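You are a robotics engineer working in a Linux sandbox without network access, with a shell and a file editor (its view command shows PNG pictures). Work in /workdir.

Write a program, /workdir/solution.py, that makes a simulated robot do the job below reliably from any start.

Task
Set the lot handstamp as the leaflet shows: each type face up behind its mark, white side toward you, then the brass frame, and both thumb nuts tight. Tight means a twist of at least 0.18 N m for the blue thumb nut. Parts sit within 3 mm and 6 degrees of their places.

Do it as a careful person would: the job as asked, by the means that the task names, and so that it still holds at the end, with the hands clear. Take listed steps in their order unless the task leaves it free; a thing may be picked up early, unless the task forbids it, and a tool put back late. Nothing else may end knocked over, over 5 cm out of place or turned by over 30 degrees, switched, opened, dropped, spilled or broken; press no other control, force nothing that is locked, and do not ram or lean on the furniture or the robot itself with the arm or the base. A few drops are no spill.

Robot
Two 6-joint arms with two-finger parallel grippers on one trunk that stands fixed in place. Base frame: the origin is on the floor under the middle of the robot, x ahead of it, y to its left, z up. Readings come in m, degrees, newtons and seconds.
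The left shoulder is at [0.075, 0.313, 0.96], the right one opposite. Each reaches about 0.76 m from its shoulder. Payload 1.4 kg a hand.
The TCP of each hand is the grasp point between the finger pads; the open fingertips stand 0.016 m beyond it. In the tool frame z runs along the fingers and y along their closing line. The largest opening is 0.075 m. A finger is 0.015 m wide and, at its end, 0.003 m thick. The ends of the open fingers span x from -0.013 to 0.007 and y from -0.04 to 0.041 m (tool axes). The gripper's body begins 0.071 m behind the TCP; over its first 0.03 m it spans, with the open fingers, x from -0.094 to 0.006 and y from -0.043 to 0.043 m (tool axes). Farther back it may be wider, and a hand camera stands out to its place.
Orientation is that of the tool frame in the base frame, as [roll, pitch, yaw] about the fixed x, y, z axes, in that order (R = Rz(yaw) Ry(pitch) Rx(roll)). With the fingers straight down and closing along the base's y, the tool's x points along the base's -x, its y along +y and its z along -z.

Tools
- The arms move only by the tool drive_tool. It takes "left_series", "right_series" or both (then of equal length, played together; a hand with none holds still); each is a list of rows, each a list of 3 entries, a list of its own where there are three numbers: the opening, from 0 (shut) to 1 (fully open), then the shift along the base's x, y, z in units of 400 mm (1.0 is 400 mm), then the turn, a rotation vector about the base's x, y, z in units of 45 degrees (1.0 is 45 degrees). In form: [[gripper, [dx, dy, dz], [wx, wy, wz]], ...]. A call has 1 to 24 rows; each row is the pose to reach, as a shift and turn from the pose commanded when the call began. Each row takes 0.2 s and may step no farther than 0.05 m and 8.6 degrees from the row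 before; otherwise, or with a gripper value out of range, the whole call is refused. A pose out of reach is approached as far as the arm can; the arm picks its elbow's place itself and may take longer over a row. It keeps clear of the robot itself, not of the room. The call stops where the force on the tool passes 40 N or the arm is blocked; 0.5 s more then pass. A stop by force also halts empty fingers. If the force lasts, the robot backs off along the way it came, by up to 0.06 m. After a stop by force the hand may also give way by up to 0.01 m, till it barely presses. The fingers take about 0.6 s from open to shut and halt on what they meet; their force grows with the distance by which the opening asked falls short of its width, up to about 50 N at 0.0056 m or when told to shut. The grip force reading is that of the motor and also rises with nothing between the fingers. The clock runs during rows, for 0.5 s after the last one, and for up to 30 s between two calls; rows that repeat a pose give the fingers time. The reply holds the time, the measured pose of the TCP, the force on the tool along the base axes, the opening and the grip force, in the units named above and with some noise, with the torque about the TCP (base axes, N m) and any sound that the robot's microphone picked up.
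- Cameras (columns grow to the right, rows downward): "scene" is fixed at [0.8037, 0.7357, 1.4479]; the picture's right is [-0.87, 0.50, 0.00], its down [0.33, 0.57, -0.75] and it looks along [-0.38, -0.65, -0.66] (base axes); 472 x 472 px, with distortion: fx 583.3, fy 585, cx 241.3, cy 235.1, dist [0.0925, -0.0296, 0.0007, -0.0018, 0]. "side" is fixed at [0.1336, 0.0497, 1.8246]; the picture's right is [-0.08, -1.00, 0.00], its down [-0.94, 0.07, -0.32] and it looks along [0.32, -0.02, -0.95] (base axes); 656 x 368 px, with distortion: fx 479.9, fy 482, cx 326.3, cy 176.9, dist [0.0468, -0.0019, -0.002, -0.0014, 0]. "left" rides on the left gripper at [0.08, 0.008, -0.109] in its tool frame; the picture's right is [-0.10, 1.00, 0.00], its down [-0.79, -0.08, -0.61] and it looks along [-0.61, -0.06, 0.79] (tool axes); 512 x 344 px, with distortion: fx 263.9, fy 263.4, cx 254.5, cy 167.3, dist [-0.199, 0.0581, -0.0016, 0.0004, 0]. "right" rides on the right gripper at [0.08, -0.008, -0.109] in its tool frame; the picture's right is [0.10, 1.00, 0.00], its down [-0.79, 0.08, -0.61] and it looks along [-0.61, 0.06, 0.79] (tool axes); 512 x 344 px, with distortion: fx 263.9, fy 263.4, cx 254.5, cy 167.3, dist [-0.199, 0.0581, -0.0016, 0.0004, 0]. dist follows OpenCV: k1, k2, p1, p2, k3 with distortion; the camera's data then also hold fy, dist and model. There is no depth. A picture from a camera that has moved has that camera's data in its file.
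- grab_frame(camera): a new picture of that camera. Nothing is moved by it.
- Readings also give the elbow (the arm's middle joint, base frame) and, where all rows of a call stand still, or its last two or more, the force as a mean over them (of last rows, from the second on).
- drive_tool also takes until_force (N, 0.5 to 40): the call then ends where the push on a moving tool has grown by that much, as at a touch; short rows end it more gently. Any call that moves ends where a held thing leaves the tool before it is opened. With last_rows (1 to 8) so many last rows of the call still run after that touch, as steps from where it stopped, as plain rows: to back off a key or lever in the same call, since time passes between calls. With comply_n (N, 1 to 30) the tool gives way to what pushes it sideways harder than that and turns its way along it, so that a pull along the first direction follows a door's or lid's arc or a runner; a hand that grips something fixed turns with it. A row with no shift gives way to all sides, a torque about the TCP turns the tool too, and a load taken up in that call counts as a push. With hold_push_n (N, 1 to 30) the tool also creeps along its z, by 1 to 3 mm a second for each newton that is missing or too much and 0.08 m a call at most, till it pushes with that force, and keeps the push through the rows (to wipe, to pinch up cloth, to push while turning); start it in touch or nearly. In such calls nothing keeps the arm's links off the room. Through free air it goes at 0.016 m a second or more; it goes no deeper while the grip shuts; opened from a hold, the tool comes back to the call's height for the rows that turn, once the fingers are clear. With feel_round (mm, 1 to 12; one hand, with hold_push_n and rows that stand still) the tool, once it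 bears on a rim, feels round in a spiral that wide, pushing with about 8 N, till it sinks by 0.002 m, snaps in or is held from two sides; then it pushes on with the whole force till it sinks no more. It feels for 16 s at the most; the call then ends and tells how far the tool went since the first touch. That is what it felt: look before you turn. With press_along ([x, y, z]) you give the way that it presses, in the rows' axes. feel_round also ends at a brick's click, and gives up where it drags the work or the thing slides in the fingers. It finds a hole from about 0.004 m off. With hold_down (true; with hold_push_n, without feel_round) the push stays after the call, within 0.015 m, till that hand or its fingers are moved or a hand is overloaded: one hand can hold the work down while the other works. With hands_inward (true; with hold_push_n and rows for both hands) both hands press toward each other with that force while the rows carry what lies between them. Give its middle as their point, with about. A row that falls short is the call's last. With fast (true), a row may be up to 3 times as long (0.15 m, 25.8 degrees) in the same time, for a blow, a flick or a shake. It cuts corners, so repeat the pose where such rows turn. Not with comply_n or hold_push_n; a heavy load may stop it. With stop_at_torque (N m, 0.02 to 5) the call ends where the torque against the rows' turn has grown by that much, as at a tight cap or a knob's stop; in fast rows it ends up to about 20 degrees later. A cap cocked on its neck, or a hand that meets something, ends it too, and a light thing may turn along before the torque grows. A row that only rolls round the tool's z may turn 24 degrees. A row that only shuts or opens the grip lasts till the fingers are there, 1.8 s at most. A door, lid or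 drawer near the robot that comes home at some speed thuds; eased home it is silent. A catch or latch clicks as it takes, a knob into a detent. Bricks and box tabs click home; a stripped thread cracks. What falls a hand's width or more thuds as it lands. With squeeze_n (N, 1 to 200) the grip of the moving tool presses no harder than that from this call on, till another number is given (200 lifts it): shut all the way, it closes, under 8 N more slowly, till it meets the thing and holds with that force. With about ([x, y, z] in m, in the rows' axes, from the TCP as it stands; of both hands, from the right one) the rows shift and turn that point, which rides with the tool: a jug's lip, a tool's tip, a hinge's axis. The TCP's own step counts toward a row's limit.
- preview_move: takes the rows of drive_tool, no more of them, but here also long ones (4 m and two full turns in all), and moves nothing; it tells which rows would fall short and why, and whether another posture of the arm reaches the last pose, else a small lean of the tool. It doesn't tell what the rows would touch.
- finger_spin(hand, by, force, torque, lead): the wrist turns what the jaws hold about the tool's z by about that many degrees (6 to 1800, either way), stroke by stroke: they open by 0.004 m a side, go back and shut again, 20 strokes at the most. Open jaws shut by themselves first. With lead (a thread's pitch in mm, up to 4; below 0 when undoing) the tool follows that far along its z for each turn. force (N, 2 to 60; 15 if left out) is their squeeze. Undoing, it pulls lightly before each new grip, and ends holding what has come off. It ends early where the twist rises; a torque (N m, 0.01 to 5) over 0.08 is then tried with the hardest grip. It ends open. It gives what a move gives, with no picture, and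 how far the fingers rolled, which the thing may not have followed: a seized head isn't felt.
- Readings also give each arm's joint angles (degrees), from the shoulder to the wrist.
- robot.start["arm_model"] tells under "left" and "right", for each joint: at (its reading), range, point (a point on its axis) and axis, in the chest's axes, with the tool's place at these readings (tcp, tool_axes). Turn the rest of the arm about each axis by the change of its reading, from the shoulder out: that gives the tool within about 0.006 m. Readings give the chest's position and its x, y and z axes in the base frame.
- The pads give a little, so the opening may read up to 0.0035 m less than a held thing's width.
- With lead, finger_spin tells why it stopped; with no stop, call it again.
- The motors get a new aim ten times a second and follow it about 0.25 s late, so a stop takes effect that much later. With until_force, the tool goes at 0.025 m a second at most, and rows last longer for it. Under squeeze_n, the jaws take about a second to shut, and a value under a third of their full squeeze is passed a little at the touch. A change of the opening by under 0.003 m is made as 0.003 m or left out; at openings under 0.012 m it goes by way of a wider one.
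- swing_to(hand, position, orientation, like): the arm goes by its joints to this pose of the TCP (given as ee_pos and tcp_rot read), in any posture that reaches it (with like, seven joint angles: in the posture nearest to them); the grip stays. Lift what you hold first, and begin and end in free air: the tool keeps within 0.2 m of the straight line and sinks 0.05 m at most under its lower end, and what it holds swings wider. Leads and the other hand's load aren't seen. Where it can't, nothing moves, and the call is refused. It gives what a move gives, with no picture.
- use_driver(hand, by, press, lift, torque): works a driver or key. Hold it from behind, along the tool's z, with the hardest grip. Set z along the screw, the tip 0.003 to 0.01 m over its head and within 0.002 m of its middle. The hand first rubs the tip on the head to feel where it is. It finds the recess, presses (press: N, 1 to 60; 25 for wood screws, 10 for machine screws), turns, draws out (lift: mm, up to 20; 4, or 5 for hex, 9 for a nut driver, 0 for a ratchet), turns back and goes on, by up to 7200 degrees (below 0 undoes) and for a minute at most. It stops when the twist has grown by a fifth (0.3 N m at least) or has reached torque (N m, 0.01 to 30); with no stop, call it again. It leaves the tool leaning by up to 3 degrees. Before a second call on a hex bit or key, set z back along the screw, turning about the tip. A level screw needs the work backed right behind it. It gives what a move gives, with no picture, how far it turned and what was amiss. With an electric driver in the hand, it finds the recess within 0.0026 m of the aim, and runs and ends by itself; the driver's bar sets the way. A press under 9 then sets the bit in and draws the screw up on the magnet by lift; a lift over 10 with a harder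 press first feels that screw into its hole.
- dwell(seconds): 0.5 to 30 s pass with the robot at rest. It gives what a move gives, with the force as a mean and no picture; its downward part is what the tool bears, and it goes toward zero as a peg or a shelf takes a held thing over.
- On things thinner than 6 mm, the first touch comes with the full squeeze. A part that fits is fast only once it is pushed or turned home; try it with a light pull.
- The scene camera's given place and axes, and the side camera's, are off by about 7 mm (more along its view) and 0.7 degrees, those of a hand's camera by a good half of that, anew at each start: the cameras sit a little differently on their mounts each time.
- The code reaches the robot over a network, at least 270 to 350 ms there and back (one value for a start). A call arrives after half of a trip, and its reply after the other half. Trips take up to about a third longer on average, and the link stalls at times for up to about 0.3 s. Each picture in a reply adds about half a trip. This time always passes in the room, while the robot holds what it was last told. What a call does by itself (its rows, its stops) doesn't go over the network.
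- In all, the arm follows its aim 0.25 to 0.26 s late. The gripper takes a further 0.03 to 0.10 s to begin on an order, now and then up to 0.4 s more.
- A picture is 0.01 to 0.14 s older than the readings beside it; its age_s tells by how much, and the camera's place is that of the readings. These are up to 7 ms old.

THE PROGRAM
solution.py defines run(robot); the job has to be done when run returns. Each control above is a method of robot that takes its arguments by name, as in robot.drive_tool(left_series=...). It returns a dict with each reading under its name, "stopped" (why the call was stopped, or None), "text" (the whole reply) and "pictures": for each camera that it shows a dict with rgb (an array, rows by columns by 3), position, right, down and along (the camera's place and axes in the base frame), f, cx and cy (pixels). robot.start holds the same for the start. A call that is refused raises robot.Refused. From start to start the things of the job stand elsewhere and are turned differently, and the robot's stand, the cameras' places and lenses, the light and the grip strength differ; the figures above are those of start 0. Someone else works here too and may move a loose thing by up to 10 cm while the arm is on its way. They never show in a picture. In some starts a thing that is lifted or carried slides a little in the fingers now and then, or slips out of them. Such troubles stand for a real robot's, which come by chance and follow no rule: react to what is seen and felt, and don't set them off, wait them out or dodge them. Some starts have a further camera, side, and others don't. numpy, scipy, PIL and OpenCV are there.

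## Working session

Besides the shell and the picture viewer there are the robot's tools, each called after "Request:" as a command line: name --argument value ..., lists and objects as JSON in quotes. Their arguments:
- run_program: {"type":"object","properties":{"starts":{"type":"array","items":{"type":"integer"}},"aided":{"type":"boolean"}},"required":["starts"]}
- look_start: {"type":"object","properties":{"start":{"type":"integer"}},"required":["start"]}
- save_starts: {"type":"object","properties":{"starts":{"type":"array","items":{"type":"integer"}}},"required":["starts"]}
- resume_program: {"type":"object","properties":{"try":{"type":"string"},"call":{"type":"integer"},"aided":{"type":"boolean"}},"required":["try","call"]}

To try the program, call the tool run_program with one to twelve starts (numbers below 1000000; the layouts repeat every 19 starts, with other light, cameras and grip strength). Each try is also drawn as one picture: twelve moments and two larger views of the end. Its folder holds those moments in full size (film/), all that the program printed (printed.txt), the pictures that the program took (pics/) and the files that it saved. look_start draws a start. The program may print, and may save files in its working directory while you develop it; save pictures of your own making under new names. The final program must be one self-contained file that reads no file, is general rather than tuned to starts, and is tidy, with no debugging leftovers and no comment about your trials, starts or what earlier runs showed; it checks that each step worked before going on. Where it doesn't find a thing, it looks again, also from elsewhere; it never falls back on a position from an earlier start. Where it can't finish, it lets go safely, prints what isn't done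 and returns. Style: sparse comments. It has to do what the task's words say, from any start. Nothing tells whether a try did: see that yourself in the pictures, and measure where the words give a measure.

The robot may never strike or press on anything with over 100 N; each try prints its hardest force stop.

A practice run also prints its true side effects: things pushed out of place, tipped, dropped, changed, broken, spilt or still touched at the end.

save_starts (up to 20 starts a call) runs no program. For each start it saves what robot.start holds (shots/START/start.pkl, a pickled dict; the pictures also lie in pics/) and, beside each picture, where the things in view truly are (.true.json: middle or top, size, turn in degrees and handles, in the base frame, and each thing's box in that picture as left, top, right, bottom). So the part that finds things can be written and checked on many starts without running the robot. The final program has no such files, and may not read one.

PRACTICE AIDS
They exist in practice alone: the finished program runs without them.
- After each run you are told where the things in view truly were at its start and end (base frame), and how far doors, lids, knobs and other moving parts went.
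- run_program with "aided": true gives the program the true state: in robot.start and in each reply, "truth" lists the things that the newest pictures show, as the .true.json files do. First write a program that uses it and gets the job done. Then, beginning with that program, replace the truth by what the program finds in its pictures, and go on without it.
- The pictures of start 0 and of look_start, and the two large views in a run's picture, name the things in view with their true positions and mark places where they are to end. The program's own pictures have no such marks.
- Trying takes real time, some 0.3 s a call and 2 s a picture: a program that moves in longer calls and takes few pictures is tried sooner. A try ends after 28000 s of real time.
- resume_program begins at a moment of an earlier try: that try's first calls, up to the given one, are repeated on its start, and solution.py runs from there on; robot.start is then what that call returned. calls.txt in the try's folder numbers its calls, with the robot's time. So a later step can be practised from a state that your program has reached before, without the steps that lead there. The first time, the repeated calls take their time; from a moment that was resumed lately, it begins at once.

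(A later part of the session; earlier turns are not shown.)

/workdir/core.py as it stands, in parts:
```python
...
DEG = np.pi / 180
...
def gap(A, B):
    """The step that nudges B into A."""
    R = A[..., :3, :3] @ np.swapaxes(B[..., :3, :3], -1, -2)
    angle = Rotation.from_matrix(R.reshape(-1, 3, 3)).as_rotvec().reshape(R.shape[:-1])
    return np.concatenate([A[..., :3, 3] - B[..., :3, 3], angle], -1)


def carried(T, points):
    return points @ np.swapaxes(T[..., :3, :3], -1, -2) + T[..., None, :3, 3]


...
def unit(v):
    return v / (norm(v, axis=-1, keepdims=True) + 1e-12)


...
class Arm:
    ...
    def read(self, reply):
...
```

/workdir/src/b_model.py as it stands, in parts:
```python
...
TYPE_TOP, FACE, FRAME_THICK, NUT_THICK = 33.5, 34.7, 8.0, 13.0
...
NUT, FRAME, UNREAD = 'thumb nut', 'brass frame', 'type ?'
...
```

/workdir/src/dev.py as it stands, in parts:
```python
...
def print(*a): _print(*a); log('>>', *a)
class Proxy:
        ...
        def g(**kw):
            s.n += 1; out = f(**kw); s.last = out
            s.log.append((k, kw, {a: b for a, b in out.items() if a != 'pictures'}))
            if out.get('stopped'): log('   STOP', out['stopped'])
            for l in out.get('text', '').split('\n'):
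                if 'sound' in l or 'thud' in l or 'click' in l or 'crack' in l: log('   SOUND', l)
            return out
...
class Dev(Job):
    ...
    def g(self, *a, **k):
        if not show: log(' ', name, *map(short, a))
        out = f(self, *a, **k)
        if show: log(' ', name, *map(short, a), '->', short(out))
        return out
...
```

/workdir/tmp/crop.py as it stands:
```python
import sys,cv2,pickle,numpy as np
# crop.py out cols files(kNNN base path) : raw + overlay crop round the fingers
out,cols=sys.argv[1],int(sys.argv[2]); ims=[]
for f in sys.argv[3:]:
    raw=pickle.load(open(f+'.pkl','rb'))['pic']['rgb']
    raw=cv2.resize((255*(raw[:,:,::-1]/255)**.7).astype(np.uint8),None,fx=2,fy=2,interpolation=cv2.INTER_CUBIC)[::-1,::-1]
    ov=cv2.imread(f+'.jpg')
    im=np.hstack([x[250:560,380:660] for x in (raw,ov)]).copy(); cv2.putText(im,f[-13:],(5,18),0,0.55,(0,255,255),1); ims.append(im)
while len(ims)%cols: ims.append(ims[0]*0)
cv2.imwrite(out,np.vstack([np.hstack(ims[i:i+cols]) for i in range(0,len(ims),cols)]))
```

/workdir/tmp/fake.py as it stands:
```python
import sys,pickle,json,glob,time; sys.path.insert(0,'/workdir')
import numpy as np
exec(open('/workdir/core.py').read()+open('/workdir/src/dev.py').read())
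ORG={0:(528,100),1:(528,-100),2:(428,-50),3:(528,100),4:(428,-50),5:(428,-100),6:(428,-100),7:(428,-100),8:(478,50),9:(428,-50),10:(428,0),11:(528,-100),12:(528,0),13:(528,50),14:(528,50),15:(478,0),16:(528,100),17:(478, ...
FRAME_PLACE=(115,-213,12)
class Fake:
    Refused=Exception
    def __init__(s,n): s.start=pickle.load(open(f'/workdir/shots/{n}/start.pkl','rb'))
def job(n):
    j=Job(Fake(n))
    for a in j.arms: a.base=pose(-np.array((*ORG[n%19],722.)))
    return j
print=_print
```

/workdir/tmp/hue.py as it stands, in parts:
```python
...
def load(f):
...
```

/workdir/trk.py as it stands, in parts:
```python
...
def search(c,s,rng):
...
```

```bash
cd /workdir; sed -n 83,112p runs/039_start124/trace.txt | cut -c1-230; echo; sed -n 42,52p runs/039_start123/trace.txt | cut -c1-200; echo ...; sed -n 92,130p runs/039_start123/trace.txt | cut -c1-200; grep -c "left the tool" runs/039*/trace.txt
```

```text
done add_type clock 265 cpu 5
checkpoint c122 call 122
  pick left type 4[17.1 173.2 0.0 | 0.1 0.0 -0.4] y-90 t10 c0.5
    k043 l t270 0.76 [1.0 0.2 0.2 | 0.0 -0.3 -0.2] block:69/162 4:79/86  
    k044 l t274 0.85 [-1.0 0.3 -0.6 | 0.1 0.1 -0.0] block:84/85 L:86/71 4:83/99  
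     send 2 [16.2 174.0 34.0 | -7.9 -7.5 -90.3] F[-0.2, 0.4, -0.2] M[0.04, -0.04, 0.01] o15.5 f16
    k045 l t280 0.84 [0.1 0.2 0.1 | 0.0 -0.0 0.0] block:100/24 L:85/77 4:96/44  
   STOP stopped in row 4 (left hand): the held thing left the tool; the commanded pose is now the measured one
>> Trouble: stopped in row 4 (left hand): the held thing left the tool; the commanded pose is now the measured one
  clear_hand
     send 3 [14.5 173.2 78.3 | -8.1 -7.8 -90.5] F[-0.3, 0.4, -0.1] M[0.0, -0.01, 0.03] o0.0 f42
  check_line
  view_from [-0.2 29.2 46.7] 50
    k046 l t292 0.86 [-0.2 1.1 -0.5 | -0.1 -0.1 0.3] block:86/462  
  offset type 3[-0.3 49.8 16.0 | -0.0 0.0 -0.0] -> 0.2
  offset type 9[-0.3 35.7 16.1 | -0.0 0.0 -0.0] -> 0.3
  offset type 2[-0.3 22.2 16.1 | -0.0 0.0 -0.0] -> 1.0
  offset type 7[-0.3 8.4 16.1 | -0.0 0.0 -0.0] -> 1.4
  view_from [ 14.5 171.8  15. ] 90
    k047 l t296 0.87 [-1.0 -1.3 0.1 | 0.1 -0.0 -0.1] block:85/394  
    k048 l t296 0.85 [-0.1 0.1 0.0 | 0.0 -0.0 0.0] block:85/394  
   stock +type 4[18.8 173.7 -0.0 | 0.0 0.0 -0.4]!
  pick left type 4[18.8 173.7 -0.0 | 0.0 0.0 -0.4] y-90 t10 c1.2
    k049 l t304 0.75 [2.2 1.9 0.4 | 0.0 -0.3 -0.1] block:79/149 4:68/84  
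    k050 l t307 0.81 [0.5 0.7 0.2 | -0.1 -0.0 0.2] block:97/91 L:86/68 4:66/96  
     send 2 [19.1 170.2 37.3 | -7.8 -7.5 -87.9] F[-1.1, 0.7, 0.5] M[0.0, 0.03, 0.0] o15.2 f16
    k051 l t315 0.80 [-0.6 -0.9 -0.7 | -0.1 0.1 0.0] block:100/39 L:80/77 4:64/64  
    k052 l t318 0.88 [-0.0 -0.6 -0.2 | 0.0 -0.0 -0.1] block:100/90 4:75/69 held [17.8 174.9 44.7 | 0.9 1.1 1.8]  TRUE[-0.1  0.3  0.6] y0 t2/1
    k053 l t322 0.80 [0.2 1.5 0.7 | 0.2 0.0 0.3] block:77/286 2:76/26 7:76/30 4:67/72 held [-0.8 -7.9 58.6 | 0.1 3.9 0.3]  TRUE[ 0.6  1.  -0.4] y-0 t4/4
    k054 l t324 0.70 [0.2 0.3 -0.7 | -0.0 -0.0 0.2] block:68/231 2:62/48 9:61/47 3:72/62 7:66/47 4:78/58 held [-2.6 -7.7 32.1 | 0.1 4.2 0.2]  TRUE[1.3 1.7 1.2] y-0 t5/4

    k021 r t122 0.80 [-0.1 -0.2 -0.4 | -0.1 -0.2 0.0] block:96/389 L:31/69  
  offset type L[-0.0 -49.6 16.0 | -0.0 0.0 0.0] -> 0.2
done add_type clock 122 cpu 5
checkpoint c52 call 52
  pick right type O[-44.7 -305.5 0.0 | 0.0 0.0 -2.5] y90 t0 c0.2
    k022 r t126 0.56 [2.1 3.3 -0.6 | 0.5 -0.1 -0.0] O:25/59 T:61/56  
    k023 r t132 0.59 [0.1 0.1 -0.2 | 0.0 0.1 -0.1] O:36/75 T:57/72  
>> Trouble: the type O is not where it was
  clear_hand
  check_line
  view_from [  0.  -49.6  46.7] 50
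...
    k045 r t240 0.82 [0.7 -2.7 -1.6 | -0.0 0.3 -0.2] block:94/223 L:63/38 O:67/43 held [-0.8 -34.0 30.7 | 0.8 4.3 -0.6]  TRUE[-0.6  0.2 -2.4] y-0 t5/4
     work [-0.8 -35.9 24.7 | 0.0 4.2 -0.2] F[-0.3, 0.1, 5.5] M[0.05, 0.12, -0.03] o15.5 f16
    k046 r t248 0.86 [0.6 -0.9 -0.5 | 0.1 0.0 -0.1] block:97/252 L:67/35 O:64/44 held [-3.1 -33.7 30.8 | -0.1 4.5 0.0]  TRUE[-0.3  0.7 -1.5] y-0 t5/4
     work [0.8 -34.7 17.6 | -0.0 4.1 -0.2] F[0.5, 0.9, 4.9] M[-0.01, 0.05, 0.01] o15.5 f17
     work [2.5 -37.1 17.1 | 0.7 -0.5 0.0] F[1.4, 2.8, 3.6] M[0.03, 0.02, 0.03] o15.5 f16
    k047 r t260 0.73 [-2.0 0.8 0.6 | -0.1 0.2 0.2] block:95/144 L:65/33 O:69/33 held [0.2 -36.7 17.9 | 0.1 -0.1 0.2]  TRUE[-0.1  0.7 -1.7] y-0 t0/0
    k048 r t264 0.88 [0.1 0.3 -0.1 | -0.0 -0.1 0.1] block:97/262 L:100/11 O:39/47  
  offset type O[0.0 -35.7 16.0 | 0.0 0.0 0.1] -> -0.2
done add_type clock 264 cpu 33
checkpoint c118 call 118
  view_from [ -44.8 -260.7   15. ] 90
    k049 r t269 0.70 [2.1 1.6 2.1 | -0.4 -0.2 0.1] block:85/239  
    k050 r t269 0.79 [0.0 -0.0 0.2 | -0.1 0.0 -0.0] block:85/236  
   stock -type 1[-45.2 -260.9 0.0 | -0.0 -0.1 -179.6] +type T[-45.1 -261.0 -0.0 | -0.0 0.0 0.2]!
  pick right type T[-45.1 -261.0 -0.0 | -0.0 0.0 0.2] y90 t0 c0.2
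    k051 r t276 0.76 [-0.1 -1.8 -0.6 | 0.4 -0.1 -0.4] T:56/57  
    k052 r t280 0.77 [-0.2 0.2 -0.6 | 0.2 0.1 0.3] 1:74/55 T:72/70  
     send 2 [-43.5 -259.9 36.3 | -0.1 0.2 90.4] F[0.2, -0.6, 0.7] M[0.02, -0.01, 0.02] o15.5 f16
    k053 r t287 0.76 [-0.7 0.4 -0.6 | -0.0 -0.0 0.0] 1:84/23 nut:100/67 T:73/49  
    k054 r t289 0.75 [0.3 -0.7 0.2 | 0.0 -0.2 -0.1] T:74/54 held [-43.8 -260.9 46.1 | 0.5 -0.1 0.3]  TRUE[0.8 0.  0.1] y-0 t0/1
    k055 r t294 0.89 [-0.6 -0.0 -0.6 | -0.1 0.1 0.2] block:89/229 L:100/16 O:34/25 T:57/50 held [-3.7 -17.3 58.5 | 0.6 4.5 0.6]  TRUE[ 0.3  1.5 -4.2] y-1 t5/5
    k056 r t296 0.82 [-0.4 -1.1 -0.2 | -0.1 0.1 -0.1] block:96/230 L:100/20 O:72/41 T:48/41 held [-2.2 -20.4 31.7 | 0.0 3.5 -0.0]  TRUE[-0.9  2.4 -4.4] y0 t4/3
     work [-1.1 -20.3 28.5 | 0.1 4.6 -0.2] F[1.1, 1.8, 6.7] M[-0.08, 0.12, -0.01] o15.5 f16
    k057 r t304 0.86 [0.6 -2.2 -1.3 | -0.2 0.1 -0.3] block:96/250 L:87/21 O:74/41 T:55/41 held [-2.1 -19.9 30.7 | 0.8 4.3 -0.4]  TRUE[-1.2  2.1 -4.4] y0 t5/4
     work [-0.5 -22.7 27.7 | -0.1 4.1 -0.2] F[1.8, 1.6, 8.2] M[0.05, 0.14, -0.01] o15.5 f16
    k058 r t313 0.78 [0.2 -1.0 -0.5 | -0.0 0.1 -0.1] block:91/150 L:74/32 O:68/40 T:50/39 held [0.4 -20.4 34.1 | -2.1 4.0 -0.2]  TRUE[-0.7  2.8 -4.8] y0 t5/5
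     work [-0.9 -21.6 27.6 | -0.2 4.4 -0.2] F[0.7, 2.2, 8.1] M[-0.06, 0.13, -0.02] o15.5 f16
    k059 r t324 0.85 [0.3 -1.1 -0.3 | -0.1 0.0 -0.1] block:91/252 L:100/24 O:63/55 T:49/27 held [-2.1 -17.8 32.1 | 0.2 4.2 -0.1]  TRUE[-1.2  0.9 -4.8] y0 t6/4
     work [1.6 -21.5 20.1 | -0.1 4.1 -0.1] F[1.6, 1.4, 6.1] M[-0.02, 0.0, 0.03] o15.5 f16
     work [2.9 -24.5 19.6 | 0.4 -0.6 -0.1] F[1.8, 1.8, 3.2] M[0.01, -0.03, -0.01] o15.5 f16
    k060 r t337 0.75 [-2.0 1.3 1.3 | -0.2 0.1 0.4] block:84/177 L:66/53 O:67/41 T:58/40 held [0.2 -25.8 21.0 | -0.8 -0.2 0.2]  TRUE[ 0.9  3.5 -4.7] y-0 t2/1
    k061 r t339 0.83 [0.5 0.7 -0.3 | 0.1 -0.1 0.0] block:94/257 L:75/27 O:55/57 T:42/32 held [-1.4 -15.1 33.1 | 0.5 4.2 0.0]  TRUE[ 0.1  1.2 -4.8] y-0 t5/4
     work [-0.3 -23.3 27.2 | -0.3 4.3 -0.2] F[0.0, 2.4, 9.9] M[-0.05, 0.17, -0.01] o15.5 f17
>> Trouble: the type T would not go into the slot
  clear_hand
     send 3 [2.5 -21.8 62.9 | 2.8 3.9 89.8] F[0.9, 1.4, 9.3] M[-0.05, 0.13, 0.0] o15.5 f17
    k062 r t352 0.79 [1.1 0.5 0.3 | 0.3 -0.1 -0.0] block:76/169 O:46/31 T:73/37 held [-1.4 -20.4 61.0 | 16.9 5.3 -1.4] SLID [4.3 0.5 6.0 | -0.6 -16.8 0.3]  TRUE[0.8 2.6 1. ] y1 t7/18
  put right [-112.0 0.0 -12.0 | 0.0 0.0 0.0]
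    k063 r t356 0.87 [-2.2 0.3 -1.2 | -0.1 -0.5 -0.1] block:97/376 T:78/47 held [-115.2 0.8 21.5 | 0.1 -0.3 0.1]  TRUE[1.3 2.2 0.8] y1 t15/0
runs/039_start120/trace.txt:25
runs/039_start121/trace.txt:0
runs/039_start122/trace.txt:0
runs/039_start123/trace.txt:0
runs/039_start124/trace.txt:2
runs/039_start125/trace.txt:0
```

```bash
cd /workdir; cat > tmp/slides.py <<'EOF'
import re,glob,sys,numpy as np
np.set_printoptions(precision=1,suppress=True)
for r in sorted(sum((glob.glob('runs/'+p+'*/trace.txt') for p in sys.argv[1:]),[])):
    cur=None;out=[]
    for l in open(r):
        m=re.match(r'\s+pick (\w+) (.*?)\[.*\] (y\S+ t\d+)',l)
        if m: cur=[m[1][0]+' '+m[2].split()[-1]+' '+m[3],[]]; out.append(cur)
        m=re.search(r'(k\d+) .*TRUE\[(.*?)\] y(\S+) t(\S+)',l)
        if m and cur: cur[1].append((m[1],np.array(m[2].split(),float),m[4],'SLID' in l))
    allz=[]
    for name,L in out:
        if not L: continue
        E=np.array([x[1] for x in L]); allz+=list(E[:3,2])
        if np.abs(E[:,2]).max()>2.6 or any(x[3] for x in L): print('  ',name,' '.join('%s%s%s'%(x[0],x[1],'S'*x[3]) for x in L[:5]))
    if allz: print(r[5:-10],'z err mean %.1f sd %.1f'%(np.mean(allz),np.std(allz)),len(out))
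EOF
python tmp/slides.py 037 038 039; grep -n "left the tool" -B4 -A4 runs/039_start120/trace.txt | sed -n 1,50p | cut -c1-170; grep -n ">>" runs/039_start120/trace.txt | cut -c1-150
```

```text
037_start103 z err mean 0.4 sd 0.7 17
037_start106 z err mean 0.3 sd 0.7 13
037_start108 z err mean -0.2 sd 1.1 9
037_start111 z err mean 0.1 sd 0.7 15
039_start120 z err mean 0.3 sd 0.6 18
   r frame y90 t0 k135[-0.1 -1.1  1.4] k136[ 0.8 -1.   2.1] k137[ 0.2 -1.4  3. ] k138[ 0.2 -0.6  1.2] k139[0.3 1.  1.9]
   r nut y90 t0 k166[ 0.8 -0.3  1.1] k167[-0.7  0.3  3.2] k168[-0.7 -0.   1.7] k169[-0.7 -0.1  1.5] k170[-0.9 -0.2  1.7]
039_start121 z err mean 0.5 sd 0.9 19
039_start122 z err mean 0.1 sd 0.7 14
   r T y90 t0 k054[0.8 0.  0.1] k055[ 0.3  1.5 -4.2] k056[-0.9  2.4 -4.4] k057[-1.2  2.1 -4.4] k058[-0.7  2.8 -4.8]
   r nut y90 t0 k186[-0.1 -0.9  1.5] k187[-0.8 -0.4  2.8] k188[-1.2 -0.1  1.5] k189[-0.3  0.3  1.7] k190[-0.3 -0.2  0.9]
039_start123 z err mean 0.1 sd 1.3 18
039_start124 z err mean -0.0 sd 0.9 14
   r 2 y90 t10 k111[ 0.  -3.6  4.3] k112[-0.1 -4.2  4.8] k113[ 0.4 -3.7  4.1] k114[ 0.5 -5.9  4.1] k115[ 0.8 -4.9  4.3]
   r 2 y90 t10 k131[ 0.4 -0.7 -0.4] k132[-1.3 -0.5  0.3] k133[ 0.1 -6.2  5.2]S k134[ 0.5 -6.3  3.3]
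039_start125 z err mean 0.9 sd 1.5 13
390-   STOP stopped in row 4 (right hand): the torque grew by the amount asked; the commanded pose is now the measured one
391-     send 26 [2.7 89.8 55.5 | 9.1 -7.3 106.5] F[-0.3, -1.0, -1.7] M[-0.01, 0.03, -0.04] o26.2 f12
392-    k161 r t1169 0.71 [-0.4 0.4 -0.1 | 0.1 0.1 0.1] block:55/50 9:40/60 2:63/53 nut:95/73 3:55/74  
393-     send 1 [1.6 91.3 56.3 | 9.7 -6.9 109.8] F[-1.7, -2.0, 0.8] M[0.02, -0.03, 0.02] o26.2 f12
394:   STOP stopped in row 20 (right hand): the held thing left the tool; the commanded pose is now the measured one
395-     send 26 [16.5 84.2 59.0 | -2.8 -14.3 -15.0] F[0.1, -0.4, 0.9] M[0.01, -0.02, 0.01] o0.0 f21
396-    k162 r t1187 0.68 [0.5 0.1 -0.1 | 0.1 -0.0 0.1] block:61/50 9:45/62 2:68/52 nut:98/71 3:57/73  
397-     send 1 [1.6 92.5 56.4 | 9.7 -7.0 110.0] F[-1.2, 0.5, 0.7] M[-0.02, 0.05, 0.0] o26.2 f14
398-   STOP stopped in row 9 (right hand): the torque grew by the amount asked; the commanded pose is now the measured one
399-     send 26 [4.0 97.9 56.7 | 6.7 -11.0 69.5] F[-0.4, -1.7, -1.4] M[0.05, 0.02, -0.03] o25.1 f10
400-    k163 r t1198 0.69 [0.1 -0.3 -0.1 | -0.1 0.0 -0.0] block:64/51 9:46/59 2:74/52 nut:98/71 3:59/72  
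401-     send 1 [1.8 91.4 55.2 | 9.6 -6.9 109.6] F[-0.1, -0.5, 0.7] M[-0.01, 0.0, 0.03] o26.2 f13
402:   STOP stopped in row 18 (right hand): the held thing left the tool; the commanded pose is now the measured one
403-     send 26 [17.8 95.2 60.2 | 0.5 -14.6 -2.7] F[1.3, -0.1, -0.4] M[-0.02, -0.01, 0.03] o0.0 f45
404-    k164 r t1213 0.67 [-0.1 0.1 -0.1 | -0.0 0.0 0.0] block:61/50 9:43/61 2:65/52 nut:98/75 3:59/71  
405-     send 1 [1.6 91.4 56.4 | 9.6 -7.0 109.8] F[0.3, -0.7, 0.0] M[0.01, 0.03, 0.0] o26.2 f11
406-   STOP stopped in row 3 (right hand): the torque grew by the amount asked; the commanded pose is now the measured one
--
418-   STOP stopped in row 3 (right hand): the torque grew by the amount asked; the commanded pose is now the measured one
419-     send 26 [2.1 90.3 55.4 | 9.4 -7.1 107.1] F[-1.6, -1.5, 0.1] M[0.0, -0.03, 0.0] o25.8 f12
420-    k168 r t1248 0.67 [-0.4 0.5 0.2 | -0.0 -0.0 0.0] block:66/51 9:43/59 2:64/54 nut:98/65 3:58/74  
421-     send 1 [2.2 90.4 55.7 | 9.6 -6.9 109.8] F[-1.6, -0.6, -0.1] M[0.0, -0.05, 0.01] o25.8 f11
422:   STOP stopped in row 17 (right hand): the held thing left the tool; the commanded pose is now the measured one
423-     send 26 [18.1 94.9 61.0 | 0.9 -14.9 7.2] F[-0.9, 1.1, 0.2] M[-0.01, 0.0, -0.01] o0.0 f31
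424-    k169 r t1262 0.67 [0.1 0.6 -0.4 | 0.0 -0.0 0.2] block:59/49 9:43/59 2:67/52 nut:95/74 3:59/73  
425-     send 1 [1.6 92.2 55.3 | 9.6 -6.6 110.0] F[-0.3, -0.4, 0.3] M[-0.01, 0.01, 0.04] o25.8 f13
426-   STOP stopped in row 3 (right hand): the torque grew by the amount asked; the commanded pose is now the measured one
--
430-   STOP stopped in row 9 (right hand): the torque grew by the amount asked; the commanded pose is now the measured one
431-     send 26 [3.2 96.5 56.1 | 5.9 -11.1 62.2] F[-0.9, -0.6, -1.0] M[0.05, 0.05, 0.01] o25.5 f12
432-    k171 r t1281 0.68 [0.7 -1.3 0.0 | -0.1 0.0 -0.1] block:66/51 9:47/56 2:64/54 nut:95/74 3:59/70  
433-     send 1 [2.5 89.6 56.0 | 9.5 -6.5 109.8] F[-0.5, 0.8, 1.1] M[-0.04, -0.02, 0.0] o25.8 f13
434:   STOP stopped in row 16 (right hand): the held thing left the tool; the commanded pose is now the measured one
435-     send 26 [17.3 94.5 61.4 | 0.8 -14.7 8.0] F[-0.6, -1.4, -0.5] M[0.04, -0.03, 0.02] o0.0 f6
436-    k172 r t1297 0.67 [0.1 0.2 0.4 | 0.0 -0.0 -0.1] block:58/51 9:48/59 2:67/46 nut:95/73 3:56/69  
437-     send 1 [1.6 91.1 57.5 | 9.6 -6.9 109.8] F[-0.7, -0.8, -1.0] M[-0.01, 0.07, -0.03] o25.8 f12
438-   STOP stopped in row 4 (right hand): the torque grew by the amount asked; the commanded pose is now the measured one
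--
460-   STOP stopped in row 3 (right hand): the torque grew by the amount asked; the commanded pose is now the measured one
461-     send 26 [2.3 89.6 55.8 | 9.6 -6.9 108.3] F[-1.7, -0.8, -1.2] M[-0.01, 0.07, 0.0] o25.5 f10
462-    k177 r t1396 0.69 [0.1 0.1 0.1 | -0.0 0.0 -0.1] block:67/50 9:46/57 2:64/54 nut:98/67 3:63/67  
463-     send 1 [2.6 89.7 56.1 | 9.6 -6.5 109.5] F[-1.4, -0.6, 0.0] M[-0.01, -0.03, 0.04] o25.5 f12
464:   STOP stopped in row 17 (right hand): the held thing left the tool; the commanded pose is now the measured one
465-     send 26 [17.4 93.9 60.5 | 0.6 -14.6 5.2] F[-0.4, -0.5, 0.1] M[-0.04, -0.03, 0.0] o0.0 f15
466-    k178 r t1412 0.68 [0.7 -0.5 -0.0 | -0.1 -0.0 -0.0] block:61/49 9:50/56 2:67/43 nut:98/74 3:64/75  
467-     send 1 [2.3 90.4 56.4 | 9.5 -6.7 110.0] F[0.3, -1.7, -0.3] M[0.02, -0.06, 0.04] o25.5 f7
468-   STOP stopped in row 4 (right hand): the torque grew by the amount asked; the commanded pose is now the measured one
--
497-   STOP stopped in row 4 (right hand): the torque grew by the amount asked; the commanded pose is now the measured one
498-     send 26 [1.1 92.1 53.3 | 9.1 -7.6 102.5] F[0.2, -0.8, 0.6] M[0.03, 0.06, 0.04] o25.8 f10
177:>> Trouble: the type 3 is not where it was
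200:>> Trouble: the type 3 is not where it was
223:>> Trouble: the type 3 is not where it was
477:>> Trouble: the nut does not get tight
718:>> Trouble: the nut does not get tight
1096:>> The handstamp is set.
```

```bash
cd /workdir; cat > tmp/nutz.py <<'EOF'
import pickle,sys,glob,numpy as np
run=sys.argv[1]
for k in range(int(sys.argv[2]),int(sys.argv[3]),int(sys.argv[4])):
    d=pickle.load(open('runs/%s/k%03d.pkl'%(run,k),'rb'))
    print(k,[(t['name'][-5:],t['centre'],round(t.get('yaw',0)),t.get('tilt')) for t in d['truth'] if t['name'][-3:] in('nut','ame')],[np.round(T[:3,3],1).tolist() for b,T in zip(d['bodies'],d['after']) if b[4] and b[0][-3:] in('nut','ame')], np.round(d['after'][1][:3,3],1))
EOF
python tmp/nutz.py 039_start120 138 260 5; sed -n 318,392p runs/039_start120/trace.txt | cut -c1-190
```

```text
138 [('frame', [0.429, -0.1, 0.752], -90, 0), ('b nut', [0.453, -0.296, 0.774], -90, 0), ('b nut', [0.453, -0.365, 0.728], -90, 0)] [[0.9, 1.5, 24.2]] [ 0.  -0.2 -0.2]
143 [('frame', [0.429, -0.1, 0.752], -90, 0), ('b nut', [0.428, -0.006, 0.768], 13, 0), ('b nut', [0.453, -0.365, 0.728], -90, 0)] [[0.3, 93.7, 39.0], [0.9, 1.5, 24.2]] [ 0.7 -0.1 -0.2]
148 [('frame', [0.428, -0.1, 0.752], -90, 0), ('b nut', [0.428, -0.006, 0.766], 57, 0), ('b nut', [0.453, -0.365, 0.728], -90, 0)] [[0.7, 92.6, 38.9], [0.9, 1.5, 24.2]] [ 0.7 -0.1 -0.2]
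153 [('frame', [0.428, -0.099, 0.752], -90, 0), ('b nut', [0.427, -0.006, 0.763], 142, 0), ('b nut', [0.453, -0.365, 0.728], -90, 0)] [[1.3, 91.8, 36.0], [0.9, 1.5, 24.2]] [ 0.7 -0.1 -0.2]
158 [('frame', [0.428, -0.099, 0.752], -90, 0), ('b nut', [0.428, -0.006, 0.762], -71, 0), ('b nut', [0.453, -0.365, 0.728], -90, 0)] [[1.5, 91.7, 35.7], [0.9, 1.5, 24.2]] [ 0.7 -0.  -0.2]
163 [('frame', [0.428, -0.099, 0.752], -90, 0), ('b nut', [0.427, -0.006, 0.762], -74, 0), ('b nut', [0.453, -0.365, 0.728], -90, 0)] [[1.3, 92.2, 35.3], [0.9, 1.5, 24.2]] [ 0.8 -0.  -0.2]
168 [('frame', [0.428, -0.099, 0.752], -90, 0), ('b nut', [0.427, -0.006, 0.762], -81, 0), ('b nut', [0.453, -0.365, 0.728], -90, 0)] [[1.4, 91.8, 35.7], [0.9, 1.5, 24.2]] [ 0.8  0.  -0.2]
173 [('frame', [0.427, -0.099, 0.752], -90, 0), ('b nut', [0.427, -0.006, 0.762], -83, 0), ('b nut', [0.453, -0.365, 0.728], -90, 0)] [[1.3, 91.9, 35.6], [0.9, 1.5, 24.2]] [ 0.8  0.  -0.2]
178 [('frame', [0.427, -0.099, 0.752], -90, 0), ('b nut', [0.427, -0.006, 0.762], -86, 0), ('b nut', [0.453, -0.365, 0.728], -90, 0)] [[1.3, 91.6, 36.0], [0.9, 1.5, 24.2]] [ 0.8  0.  -0.2]
183 [('frame', [0.427, -0.099, 0.752], -90, 0), ('b nut', [0.428, -0.006, 0.762], -87, 0), ('b nut', [0.453, -0.365, 0.728], -90, 0)] [[1.4, 92.0, 35.3], [0.9, 1.5, 24.2]] [ 0.8  0.1 -0.2]
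188 [('frame', [0.427, -0.099, 0.752], -90, 0), ('b nut', [0.427, -0.006, 0.762], -89, 0), ('b nut', [0.453, -0.365, 0.728], -90, 0)] [[1.2, 91.9, 35.6], [0.9, 1.5, 24.2]] [ 0.8  0.1 -0.2]
193 [('frame', [0.427, -0.099, 0.752], -90, 0), ('b nut', [0.427, -0.005, 0.762], -89, 0), ('b nut', [0.453, -0.365, 0.728], -90, 0)] [[1.3, 91.8, 35.7], [0.9, 1.5, 24.2]] [ 0.8  0.1 -0.2]
198 [('frame', [0.427, -0.099, 0.752], -90, 0), ('b nut', [0.427, -0.005, 0.762], -91, 0), ('b nut', [0.453, -0.365, 0.728], -90, 0)] [[1.2, 91.9, 35.6], [0.9, 1.5, 24.2]] [ 0.8  0.1 -0.2]
203 [('frame', [0.427, -0.099, 0.752], -90, 0), ('b nut', [0.427, -0.005, 0.762], -93, 0), ('b nut', [0.453, -0.365, 0.728], -90, 0)] [[1.2, 92.2, 35.5], [0.9, 1.5, 24.2]] [ 0.8  0.2 -0.2]
208 [('frame', [0.427, -0.099, 0.752], -90, 0), ('b nut', [0.427, -0.005, 0.762], -94, 0), ('b nut', [0.453, -0.365, 0.728], -90, 0)] [[1.2, 92.2, 35.5], [0.9, 1.5, 24.2]] [ 0.8  0.2 -0.2]
213 [('frame', [0.427, -0.099, 0.752], -90, 0), ('b nut', [0.427, -0.005, 0.762], -94, 0), ('b nut', [0.453, -0.365, 0.728], -90, 0)] [[1.4, 92.0, 35.7], [0.9, 1.5, 24.2]] [ 0.8  0.2 -0.2]
218 [('frame', [0.427, -0.099, 0.752], -90, 0), ('b nut', [0.427, -0.005, 0.762], -95, 0), ('b nut', [0.453, -0.365, 0.728], -90, 0)] [[1.5, 91.9, 36.0], [0.9, 1.5, 24.2]] [ 0.8  0.2 -0.2]
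223 [('frame', [0.427, -0.099, 0.752], -90, 0), ('b nut', [0.427, -0.005, 0.762], -97, 0), ('b nut', [0.452, -0.365, 0.728], -90, 0)] [[1.4, 91.9, 35.8], [0.9, 1.5, 24.2]] [ 0.8  0.2 -0.2]
228 [('frame', [0.427, -0.099, 0.752], -90, 0), ('b nut', [0.427, -0.005, 0.762], -97, 0), ('b nut', [0.452, -0.365, 0.728], -90, 0)] [[1.5, 92.1, 35.8], [0.9, 1.5, 24.2]] [ 0.8  0.2 -0.2]
233 [('frame', [0.427, -0.099, 0.752], -90, 0), ('b nut', [0.427, -0.006, 0.762], -98, 0), ('b nut', [0.452, -0.365, 0.728], -90, 0)] [[1.5, 91.9, 35.8], [0.9, 1.5, 24.2]] [ 0.8  0.2 -0.2]
238 [('frame', [0.427, -0.099, 0.752], -90, 0), ('b nut', [0.427, -0.006, 0.762], -98, 0), ('b nut', [0.452, -0.365, 0.728], -90, 0)] [[1.5, 92.1, 35.5], [0.9, 1.5, 24.2]] [ 0.8  0.2 -0.2]
243 [('frame', [0.427, -0.099, 0.752], -90, 0), ('b nut', [0.427, -0.006, 0.762], -99, 0), ('b nut', [0.452, -0.365, 0.728], -90, 0)] [[1.5, 92.1, 35.6], [0.9, 1.5, 24.2]] [ 0.8  0.2 -0.2]
248 [('frame', [0.427, -0.099, 0.752], -90, 0), ('b nut', [0.427, -0.006, 0.762], -100, 0), ('b nut', [0.452, -0.365, 0.728], -90, 0)] [[1.6, 92.1, 35.5], [0.9, 1.5, 24.2]] [ 0.8  0.2 -0.2]
253 [('frame', [0.427, -0.099, 0.752], -90, 0), ('b nut', [0.427, -0.006, 0.762], -101, 0), ('b nut', [0.452, -0.365, 0.728], -90, 0)] [[1.6, 92.1, 35.7], [0.9, 1.5, 24.2]] [ 0.8  0.3 -0.2]
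258 [('frame', [0.427, -0.099, 0.752], -90, 0), ('b nut', [0.427, -0.005, 0.762], -101, 0), ('b nut', [0.452, -0.365, 0.728], -90, 0)] [[1.6, 92.2, 35.6], [0.9, 1.5, 24.2]] [ 0.9  0.3 -0.2]
     send 26 [-3.0 98.6 57.0 | -5.8 -8.9 -59.7] F[-1.7, 0.2, -2.1] M[0.07, -0.09, 0.06] o26.2 f12
     send 1 [1.7 89.2 60.0 | 10.0 -6.2 109.7] F[-0.1, -0.6, 0.3] M[-0.01, 0.06, 0.02] o26.2 f12
     send 26 [-2.9 97.9 59.4 | -5.3 -9.2 -59.4] F[-1.9, -1.4, 0.4] M[-0.12, 0.04, 0.08] o26.2 f12
    k145 r t856 0.69 [1.6 -2.0 0.9 | -0.0 -0.0 -0.1] block:51/50 9:59/58 2:61/52 nut:100/74 3:66/57  
     send 1 [2.5 88.9 60.5 | 9.8 -6.7 109.6] F[-0.6, -1.5, 0.9] M[0.03, -0.04, -0.04] o25.5 f7
     send 26 [-1.5 95.9 59.8 | -5.7 -9.7 -59.7] F[-1.6, -0.5, 0.4] M[-0.04, 0.04, 0.07] o24.7 f10
     send 1 [1.3 91.2 59.5 | 9.7 -7.0 109.8] F[-0.4, -1.1, 0.7] M[0.01, 0.0, 0.01] o25.8 f12
     send 26 [-1.0 93.9 58.8 | -6.2 -9.7 -59.6] F[-3.1, -2.3, 0.2] M[0.04, -0.1, 0.04] o25.8 f12
    k146 r t893 0.70 [1.1 -0.6 0.3 | -0.0 0.1 0.0] block:62/48 9:52/55 2:59/55 nut:98/69 3:55/64  
     send 1 [2.8 89.1 59.3 | 10.0 -6.6 109.6] F[0.0, -0.4, 1.5] M[0.0, -0.01, -0.03] o26.2 f14
   STOP stopped in row 3 (right hand): the torque grew by the amount asked; the commanded pose is now the measured one
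     send 26 [2.7 88.5 59.3 | 9.5 -7.2 108.0] F[0.2, -0.6, -2.4] M[-0.02, 0.04, 0.02] o26.2 f14
    k147 r t900 0.70 [0.2 0.0 -0.3 | -0.1 0.0 -0.1] block:55/52 9:48/55 2:61/50 nut:100/74 3:64/55  
     send 1 [2.1 90.5 59.5 | 9.6 -6.6 109.6] F[-1.6, -1.0, 0.1] M[0.06, -0.09, -0.02] o26.2 f13
   STOP stopped in row 4 (right hand): the torque grew by the amount asked; the commanded pose is now the measured one
     send 26 [2.0 90.5 59.9 | 8.9 -7.4 106.0] F[-0.6, 0.1, 0.6] M[0.01, 0.08, 0.02] o26.2 f12
    k148 r t909 0.71 [-0.6 0.6 0.1 | -0.0 0.0 -0.1] block:61/49 9:50/55 2:61/50 nut:98/75 3:68/58  
     send 1 [1.9 90.6 60.4 | 9.5 -6.9 109.7] F[-0.7, -1.1, 1.6] M[0.02, 0.0, 0.0] o25.8 f13
     send 26 [-0.9 94.6 59.8 | -5.8 -9.8 -59.5] F[-1.9, -0.9, -0.2] M[-0.04, 0.08, 0.04] o25.8 f13
     send 1 [1.3 91.4 59.2 | 9.6 -7.0 109.9] F[0.0, 0.4, 1.8] M[-0.01, -0.02, -0.03] o26.2 f12
     send 26 [-0.5 93.9 58.6 | -5.8 -9.9 -59.9] F[-2.0, -1.8, 0.3] M[-0.08, 0.04, 0.07] o26.2 f12
    k149 r t947 0.72 [0.3 -0.2 -0.1 | -0.1 0.0 -0.0] block:62/45 9:52/55 2:61/50 nut:96/76 3:68/53  
     send 1 [1.8 90.8 58.7 | 9.6 -6.4 110.0] F[-2.1, -1.2, 0.8] M[0.09, -0.08, 0.0] o25.8 f9
     send 26 [-0.5 93.9 58.0 | -5.6 -9.8 -59.9] F[-0.8, -0.4, -0.1] M[-0.02, 0.0, 0.09] o25.5 f7
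     send 1 [1.5 90.6 58.5 | 9.4 -6.7 110.0] F[-1.3, -0.9, 0.2] M[-0.01, 0.04, -0.05] o24.7 f7
     send 26 [-1.3 94.9 57.7 | -5.9 -9.8 -59.8] F[-3.5, -1.9, 0.2] M[0.02, -0.07, 0.06] o24.7 f7
    k150 r t984 0.72 [0.3 -0.5 0.3 | 0.0 0.2 -0.0] block:61/47 9:48/56 2:55/50 nut:100/70 3:64/62  
     send 1 [2.3 89.9 58.2 | 9.9 -6.4 109.8] F[-0.1, 0.1, 0.6] M[-0.02, -0.05, -0.02] o25.8 f12
   STOP stopped in row 3 (right hand): the torque grew by the amount asked; the commanded pose is now the measured one
     send 26 [2.6 89.3 58.4 | 9.6 -6.7 108.1] F[-0.2, -1.0, -1.4] M[0.03, -0.11, -0.01] o25.8 f12
    k151 r t992 0.71 [-0.6 0.1 -0.5 | -0.1 0.1 0.0] block:58/51 9:53/60 2:65/55 nut:100/70 3:69/68  
     send 1 [2.1 89.1 56.7 | 9.4 -6.6 109.6] F[0.5, 0.2, -0.7] M[0.01, -0.08, 0.01] o25.8 f11
     send 26 [-2.0 95.8 56.1 | -5.8 -9.7 -59.7] F[-2.2, -0.9, -0.5] M[0.02, -0.04, 0.05] o25.5 f11
     send 1 [1.5 91.3 58.4 | 9.5 -6.9 110.0] F[-1.0, -0.8, 0.5] M[0.06, 0.03, 0.0] o26.2 f14
     send 26 [-0.5 94.0 58.0 | -5.9 -9.8 -59.6] F[-1.0, -2.1, 0.6] M[-0.02, -0.08, -0.01] o26.2 f14
    k152 r t1033 0.70 [0.5 0.0 -0.3 | 0.1 0.1 0.1] block:59/50 9:50/56 2:68/52 nut:98/75 3:63/74  
     send 1 [2.1 90.6 56.2 | 9.8 -6.7 109.9] F[0.4, 0.3, 0.3] M[-0.03, 0.03, -0.01] o26.2 f13
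     send 26 [-1.3 94.6 55.6 | -5.7 -9.9 -59.7] F[-0.6, -0.6, -1.4] M[-0.09, 0.06, 0.03] o26.2 f12
     send 1 [1.9 91.4 57.6 | 9.5 -7.0 109.9] F[-1.2, -1.4, 0.6] M[0.04, -0.04, -0.03] o25.1 f12
     send 26 [-0.6 94.2 57.1 | -5.9 -10.0 -59.6] F[-2.8, -1.8, 0.1] M[0.06, -0.09, 0.05] o24.7 f9
    k153 r t1071 0.70 [0.0 -0.2 0.3 | -0.1 0.0 0.0] block:57/50 9:45/56 2:59/52 nut:100/70 3:66/66  
     send 1 [1.9 91.1 56.9 | 9.5 -6.8 109.9] F[-0.4, 0.2, 1.3] M[-0.03, -0.07, 0.01] o25.5 f14
     send 26 [-0.8 94.2 56.6 | -5.6 -10.0 -59.4] F[-0.8, -1.4, 0.1] M[-0.06, 0.06, 0.06] o25.5 f14
     send 1 [2.3 90.5 55.9 | 9.6 -6.7 109.8] F[-0.1, 0.4, 2.0] M[0.02, -0.04, -0.03] o26.2 f11
   STOP stopped in row 4 (right hand): the torque grew by the amount asked; the commanded pose is now the measured one
     send 26 [2.7 89.3 55.7 | 8.6 -7.4 102.0] F[-0.6, 0.4, -0.4] M[0.03, -0.06, 0.01] o26.2 f11
    k154 r t1098 0.69 [0.2 -0.5 0.5 | -0.0 -0.0 -0.1] block:61/50 9:55/60 2:65/55 nut:98/67 3:63/70  
     send 1 [2.3 90.1 55.9 | 9.7 -6.7 109.7] F[-0.1, -0.7, -0.5] M[0.02, 0.01, -0.02] o25.8 f14
   STOP stopped in row 4 (right hand): the torque grew by the amount asked; the commanded pose is now the measured one
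     send 26 [2.6 89.4 56.3 | 8.9 -7.3 103.3] F[1.3, 0.5, 1.1] M[0.02, 0.14, 0.05] o25.5 f12
    k155 r t1106 0.71 [-0.2 0.2 -0.0 | -0.1 -0.0 -0.0] block:62/51 9:48/57 2:65/54 nut:97/74 3:63/79  
     send 1 [1.8 90.4 56.3 | 9.5 -6.9 109.7] F[0.5, -0.5, 0.1] M[0.04, 0.07, -0.02] o24.7 f13
   STOP stopped in row 6 (right hand): the torque grew by the amount asked; the commanded pose is now the measured one
     send 26 [1.6 89.7 56.2 | 6.6 -8.8 84.7] F[0.9, 0.4, 0.2] M[0.03, 0.16, 0.02] o24.7 f12
    k156 r t1115 0.66 [0.3 0.1 -0.2 | 0.0 -0.0 0.0] block:63/52 9:43/64 2:65/52 nut:98/74 3:48/71  
     send 1 [2.1 90.5 56.7 | 9.6 -6.6 109.7] F[1.5, 0.1, 2.0] M[0.0, -0.02, -0.05] o26.2 f14
   STOP stopped in row 8 (right hand): the torque grew by the amount asked; the commanded pose is now the measured one
     send 26 [2.5 95.2 56.9 | 7.4 -10.2 80.4] F[0.9, -0.2, 0.5] M[-0.03, 0.01, -0.01] o25.1 f8
    k157 r t1125 0.68 [-1.1 -0.7 -0.2 | -0.1 0.2 -0.0] block:67/50 9:53/60 2:63/56 nut:100/68 3:65/74  
     send 1 [1.1 90.4 55.4 | 9.7 -6.8 109.9] F[-1.7, -2.8, 0.5] M[-0.01, -0.03, -0.01] o26.2 f13
   STOP stopped in row 3 (right hand): the torque grew by the amount asked; the commanded pose is now the measured one
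     send 26 [2.2 89.3 55.4 | 9.3 -6.9 107.7] F[-1.0, -0.3, -1.1] M[0.01, -0.02, -0.04] o26.2 f11
    k158 r t1133 0.69 [-1.6 1.8 0.0 | 0.1 0.1 0.3] block:68/51 9:53/57 2:66/56 nut:98/74 3:62/82  
     send 1 [0.7 91.1 55.6 | 9.8 -6.7 110.1] F[-0.7, -1.1, 0.2] M[0.03, -0.02, -0.05] o26.2 f12
   STOP stopped in row 3 (right hand): the torque grew by the amount asked; the commanded pose is now the measured one
     send 26 [1.7 89.9 55.7 | 9.4 -6.9 107.8] F[-1.0, -0.9, -1.2] M[0.03, -0.06, 0.03] o26.2 f13
    k159 r t1141 0.70 [0.2 0.7 -0.0 | 0.0 -0.1 -0.1] block:67/50 9:44/61 2:65/52 nut:98/73 3:60/77  
     send 1 [2.3 90.3 56.2 | 9.6 -6.7 109.6] F[0.3, 0.2, 1.1] M[-0.01, -0.02, 0.02] o26.2 f12
   STOP stopped in row 2 (right hand): the torque grew by the amount asked; the commanded pose is now the measured one
     send 26 [-1.6 95.0 56.4 | -5.2 -9.7 -52.4] F[1.9, 0.6, -0.4] M[-0.04, 0.04, 0.04] o25.1 f8
    k160 r t1161 0.69 [1.1 -0.8 0.1 | 0.0 -0.1 -0.2] block:60/51 9:48/58 2:63/56 nut:98/72 3:64/78  
     send 1 [2.2 90.3 55.5 | 9.4 -7.1 109.7] F[-1.4, -0.5, 0.4] M[0.02, 0.08, -0.01] o26.2 f12
   STOP stopped in row 4 (right hand): the torque grew by the amount asked; the commanded pose is now the measured one
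     send 26 [2.7 89.8 55.5 | 9.1 -7.3 106.5] F[-0.3, -1.0, -1.7] M[-0.01, 0.03, -0.04] o26.2 f12
    k161 r t1169 0.71 [-0.4 0.4 -0.1 | 0.1 0.1 0.1] block:55/50 9:40/60 2:63/53 nut:95/73 3:55/74  
```

```bash
cd /workdir; cat > tmp/nutz2.py <<'EOF'
exec(open('/workdir/tmp/fake.py').read())
for run in sorted(glob.glob('runs/03[6-9]_start*')):
    org=np.array((*ORG[int(run.split('start')[1])%19],722.)); R={94:[],-94:[]}
    for f in sorted(glob.glob(run+'/k*.pkl')):
        d=pickle.load(open(f,'rb'))
        if not d['truth']: continue
        for b,T in zip(d['bodies'],d['after']):
            if b[0]==NUT and b[4] and norm(d['tool'][:3,3]-T[:3,3])<30:
                stud=int(94*np.sign(T[1,3])); t=min((np.array(t['centre'])*1000-org for t in d['truth'] if t['name'].endswith('nut')),key=lambda p:norm(p-T[:3,3]))
                s=carried(d['after'][1],np.array([[0,stud,33.]]))[0]; u=T[:3,3]+13*Z-d['T'][:3,3]; k=(s-T[:3,3])[:2]@u[:2]/(u[:2]@u[:2])
                R[stud].append((T[2,3]-s[2]-(t[2]-40),T[2,3]+k*u[2]-s[2]-(t[2]-40)))
    print(run[5:],[(k,len(v),np.mean(v,0),np.std(v,0)) for k,v in R.items() if v])
EOF
python tmp/nutz2.py
```

```text
036_start111 []
036_start112 []
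037_start103 []
037_start106 []
037_start108 []
037_start111 [(94, 11, array([0.5, 0.7]), array([0.3, 0.3]))]
038_start112 []
039_start120 [(94, 146, array([2.7, 0.5]), array([0.4, 0.1])), (-94, 14, array([1.4, 0.6]), array([0.4, 0.2]))]
039_start121 [(94, 11, array([ 1.3, -0.1]), array([0.5, 0.2])), (-94, 12, array([ 0.2, -0.2]), array([0.1, 0.2]))]
039_start122 [(94, 9, array([1.1, 1. ]), array([0.2, 0.2])), (-94, 9, array([1.1, 0.1]), array([0.3, 0.3]))]
039_start123 [(94, 9, array([0.6, 0.3]), array([0.2, 0.2])), (-94, 11, array([0.7, 0.4]), array([0.5, 0.3]))]
039_start124 [(94, 8, array([0.4, 0.8]), array([0.3, 0.3])), (-94, 14, array([1. , 0.5]), array([0.2, 0.3]))]
039_start125 []
```

```bash
cd /workdir; cat > tmp/slid2.py <<'EOF'
exec(open('/workdir/tmp/fake.py').read())
A={'type':[],'frame':[],'nut':[]}
for run in sorted(glob.glob('runs/03[5-9]_start*')):
    anchor=None
    for f in sorted(glob.glob(run+'/k*.pkl')):
        d=pickle.load(open(f,'rb')); h=[(b,T) for b,T in zip(d['bodies'],d['after']) if b[3]]
        if not h: anchor=None; continue
        (b,T),=h; kind='nut' if b[0]==NUT else 'frame' if b[0]==FRAME else 'type'
        if anchor is None: anchor=d['grip']; n=0
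        n+=1
        tool=d['T']@inv(d['mount']); G=inv(tool)@T; top=np.array([[0,0,{'type':FACE,'nut':13,'frame':8}[kind]]])
        p0,p1=carried(anchor,top)[0],carried(G,top)[0]; u=unit(p0-d['mount'][:3,3]); across=unit(np.cross(Y,u)); g=-tool[2,:3]
        A[kind].append((f[5:-4],n,(p1-p0)@across,g@across,gap(G,anchor)[4]/DEG,T[2,3]))
for k,v in A.items():
    a=np.array([x[1:] for x in v]); print(k,len(a),'across pct',np.percentile(a[:,1],[1,5,25,50,75,95,99]),'rot',np.percentile(a[:,3],[1,5,50,95,99]),'g.across',np.round(100*np.percentile(a[:,2],[0,5,50,95,100])))
    print('   ',[(x[0][-8:],x[1],round(x[2],1),round(x[5])) for x in v if abs(x[2])>1.2][:45])
EOF
python tmp/slid2.py | sed 's/np.float64//g'
```

```text
type 611 across pct [-5.7 -3.  -0.3 -0.   0.1  1.3  2.2] rot [-15.8  -1.6   0.    1.6  17.8] g.across [-48.  38.  59.  96.  99.]
    [('100/k013', 2, (-4.8), 41), ('100/k014', 3, (-5.8), 58), ('100/k015', 4, (-5.9), 31), ('100/k016', 5, (-6.8), 17), ('100/k017', 6, (-6.4), 31), ('100/k018', 7, (-6.4), 15), ('100/k024', 1, (1.3), 2), ('100/k025', 2, (1.5), 46), ('100/k026', 3, (1.6), 53), ('100/k027', 4, (1.6), 31), ('100/k028', 5, (1.6), 17), ('100/k041', 2, (-1.9), 43), ('100/k042', 3, (-1.9), 60), ('100/k043', 4, (-2.0), 28), ('100/k044', 5, (-2.2), 16), ('100/k048', 1, (-3.3), 1), ('100/k049', 2, (-3.1), 44), ('100/k050', 3, (-3.1), 38), ('111/k014', 1, (-1.5), 2), ('111/k015', 2, (-1.3), 44), ('111/k016', 3, (-1.4), 58), ('111/k017', 4, (-1.4), 33), ('111/k018', 5, (-1.4), 18), ('111/k022', 1, (1.7), -1), ('111/k023', 2, (1.7), 42), ('111/k024', 3, (1.9), 24), ('111/k028', 1, (1.3), -9), ('111/k029', 2, (1.7), 34), ('111/k030', 3, (1.6), 63), ('111/k031', 4, (1.6), 33), ('111/k032', 5, (1.6), 18), ('111/k043', 1, (-3.2), -16), ('111/k044', 2, (-3.2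), 28), ('111/k045', 3, (-3.1), 62), ('111/k046', 4, (-3.0), 34), ('111/k047', 5, (-3.1), 13), ('111/k048', 6, (-3.0), 32), ('111/k049', 7, (-3.0), 13), ('111/k050', 8, (-3.0), 31), ('111/k051', 9, (-3.0), 13), ('111/k052', 10, (-3.1), 33), ('111/k053', 11, (-3.1), 13), ('111/k054', 12, (-3.1), 32), ('111/k055', 13, (-3.1), 13), ('111/k056', 14, (-3.0), 50)]
frame 61 across pct [-1.1 -0.8 -0.2  0.   0.3  1.1  1.9] rot [-2.2 -1.9 -0.3  0.6  1.2] g.across [36. 38. 56. 88. 92.]
    [('111/k101', 1, (1.4), 31), ('111/k104', 4, (1.6), 56), ('111/k105', 5, (2.4), 27)]
nut 74 across pct [-0.5 -0.3 -0.1 -0.   0.2  0.5  0.6] rot [-1.2 -0.9 -0.1  1.4  1.7] g.across [56. 57. 59. 97. 97.]
    []
```

```bash
cd /workdir; sed -i 's/03\[5-9\]/03[7-9]/' tmp/slid2.py; python tmp/slid2.py | sed 's/np.float64//g'; grep -n "k01[2-8] " runs/035_start100/trace.txt | cut -c1-220; python tmp/crop.py tmp/o.png 2 runs/035_start100/k01{2,3,4,5} runs/039_start123/k05{4,5}
```

```text
type 429 across pct [-1.1 -0.5 -0.1  0.   0.1  0.8  2.1] rot [-2.2 -1.3  0.   1.4  2.2] g.across [23. 40. 61. 98. 99.]
    [('108/k037', 4, (-1.5), 16), ('120/k044', 5, (-1.4), 17), ('123/k056', 3, (2.0), 32), ('123/k057', 4, (2.1), 31), ('123/k058', 5, (2.2), 34), ('123/k060', 7, (2.2), 21), ('123/k062', 9, (9.7), 61), ('123/k063', 10, (9.9), 21), ('123/k099', 2, (1.3), 61), ('125/k111', 1, (1.3), 55), ('125/k112', 2, (1.5), 61), ('125/k113', 3, (1.6), 34), ('125/k115', 5, (1.3), 33), ('125/k117', 7, (1.5), 32), ('125/k120', 10, (1.2), 21), ('125/k121', 11, (1.5), 32), ('125/k122', 12, (1.4), 21), ('125/k124', 14, (1.6), 35), ('125/k133', 3, (-6.4), 37), ('125/k134', 4, (-6.4), 35)]
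frame 39 across pct [-1.1 -0.8 -0.2  0.   0.2  1.5  2.1] rot [-2.3 -2.1 -0.2  1.1  1.2] g.across [36. 37. 55. 71. 92.]
    [('111/k101', 1, (1.4), 31), ('111/k104', 4, (1.6), 56), ('111/k105', 5, (2.4), 27)]
nut 60 across pct [-0.3 -0.3 -0.1 -0.   0.1  0.5  0.5] rot [-1.2 -0.9 -0.1  1.6  1.7] g.across [56. 57. 59. 97. 97.]
    []
27:    k012 r t74 0.56 [0.0 -0.1 -0.2 | -0.1 -0.1 0.0] ?:13/34 ?:56/7 E:74/44 9:39/33 2:65/77 3:100/12 7:90/57 held [16.2 260.2 -5.1 | 0.6 0.2 0.0]
28:    k013 r t77 0.70 [0.1 -0.3 -0.5 | -0.1 -0.1 -0.0] ?:72/31 3:39/54 7:80/100 held [16.1 261.7 40.8 | 2.6 0.2 0.0] SLID [-3.3 0.1 -2.3 | -0.1 -2.1 -0.0]
29:    k014 r t81 0.86 [1.1 2.1 -0.2 | 0.6 0.1 -0.1] block:87/322 3:81/36 held [-2.8 46.5 57.6 | 0.7 4.4 0.1]
30:    k015 r t85 0.84 [0.9 -1.1 -0.1 | 0.4 0.2 -0.2] block:87/438 3:75/56 held [-0.6 45.4 31.3 | 0.1 4.4 -0.3]
33:    k016 r t95 0.76 [1.1 -0.3 0.0 | 0.6 0.3 -0.3] block:74/417 3:68/36 held [0.1 44.7 16.6 | -6.8 0.5 -0.7] SLID [2.8 0.1 -5.5 | 0.1 7.2 -0.2]
34:    k017 r t98 0.85 [-0.9 1.2 0.1 | -0.0 0.1 0.3] block:89/510 3:84/57 held [-1.8 53.0 31.3 | 3.1 4.3 0.0] SLID [-3.2 -0.0 4.6 | -0.3 -3.5 0.2]
37:    k018 r t111 0.78 [0.7 -1.1 0.5 | 0.2 0.2 -0.4] block:70/494 3:41/33 held [0.1 51.4 14.8 | 0.3 0.8 -0.9]
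```

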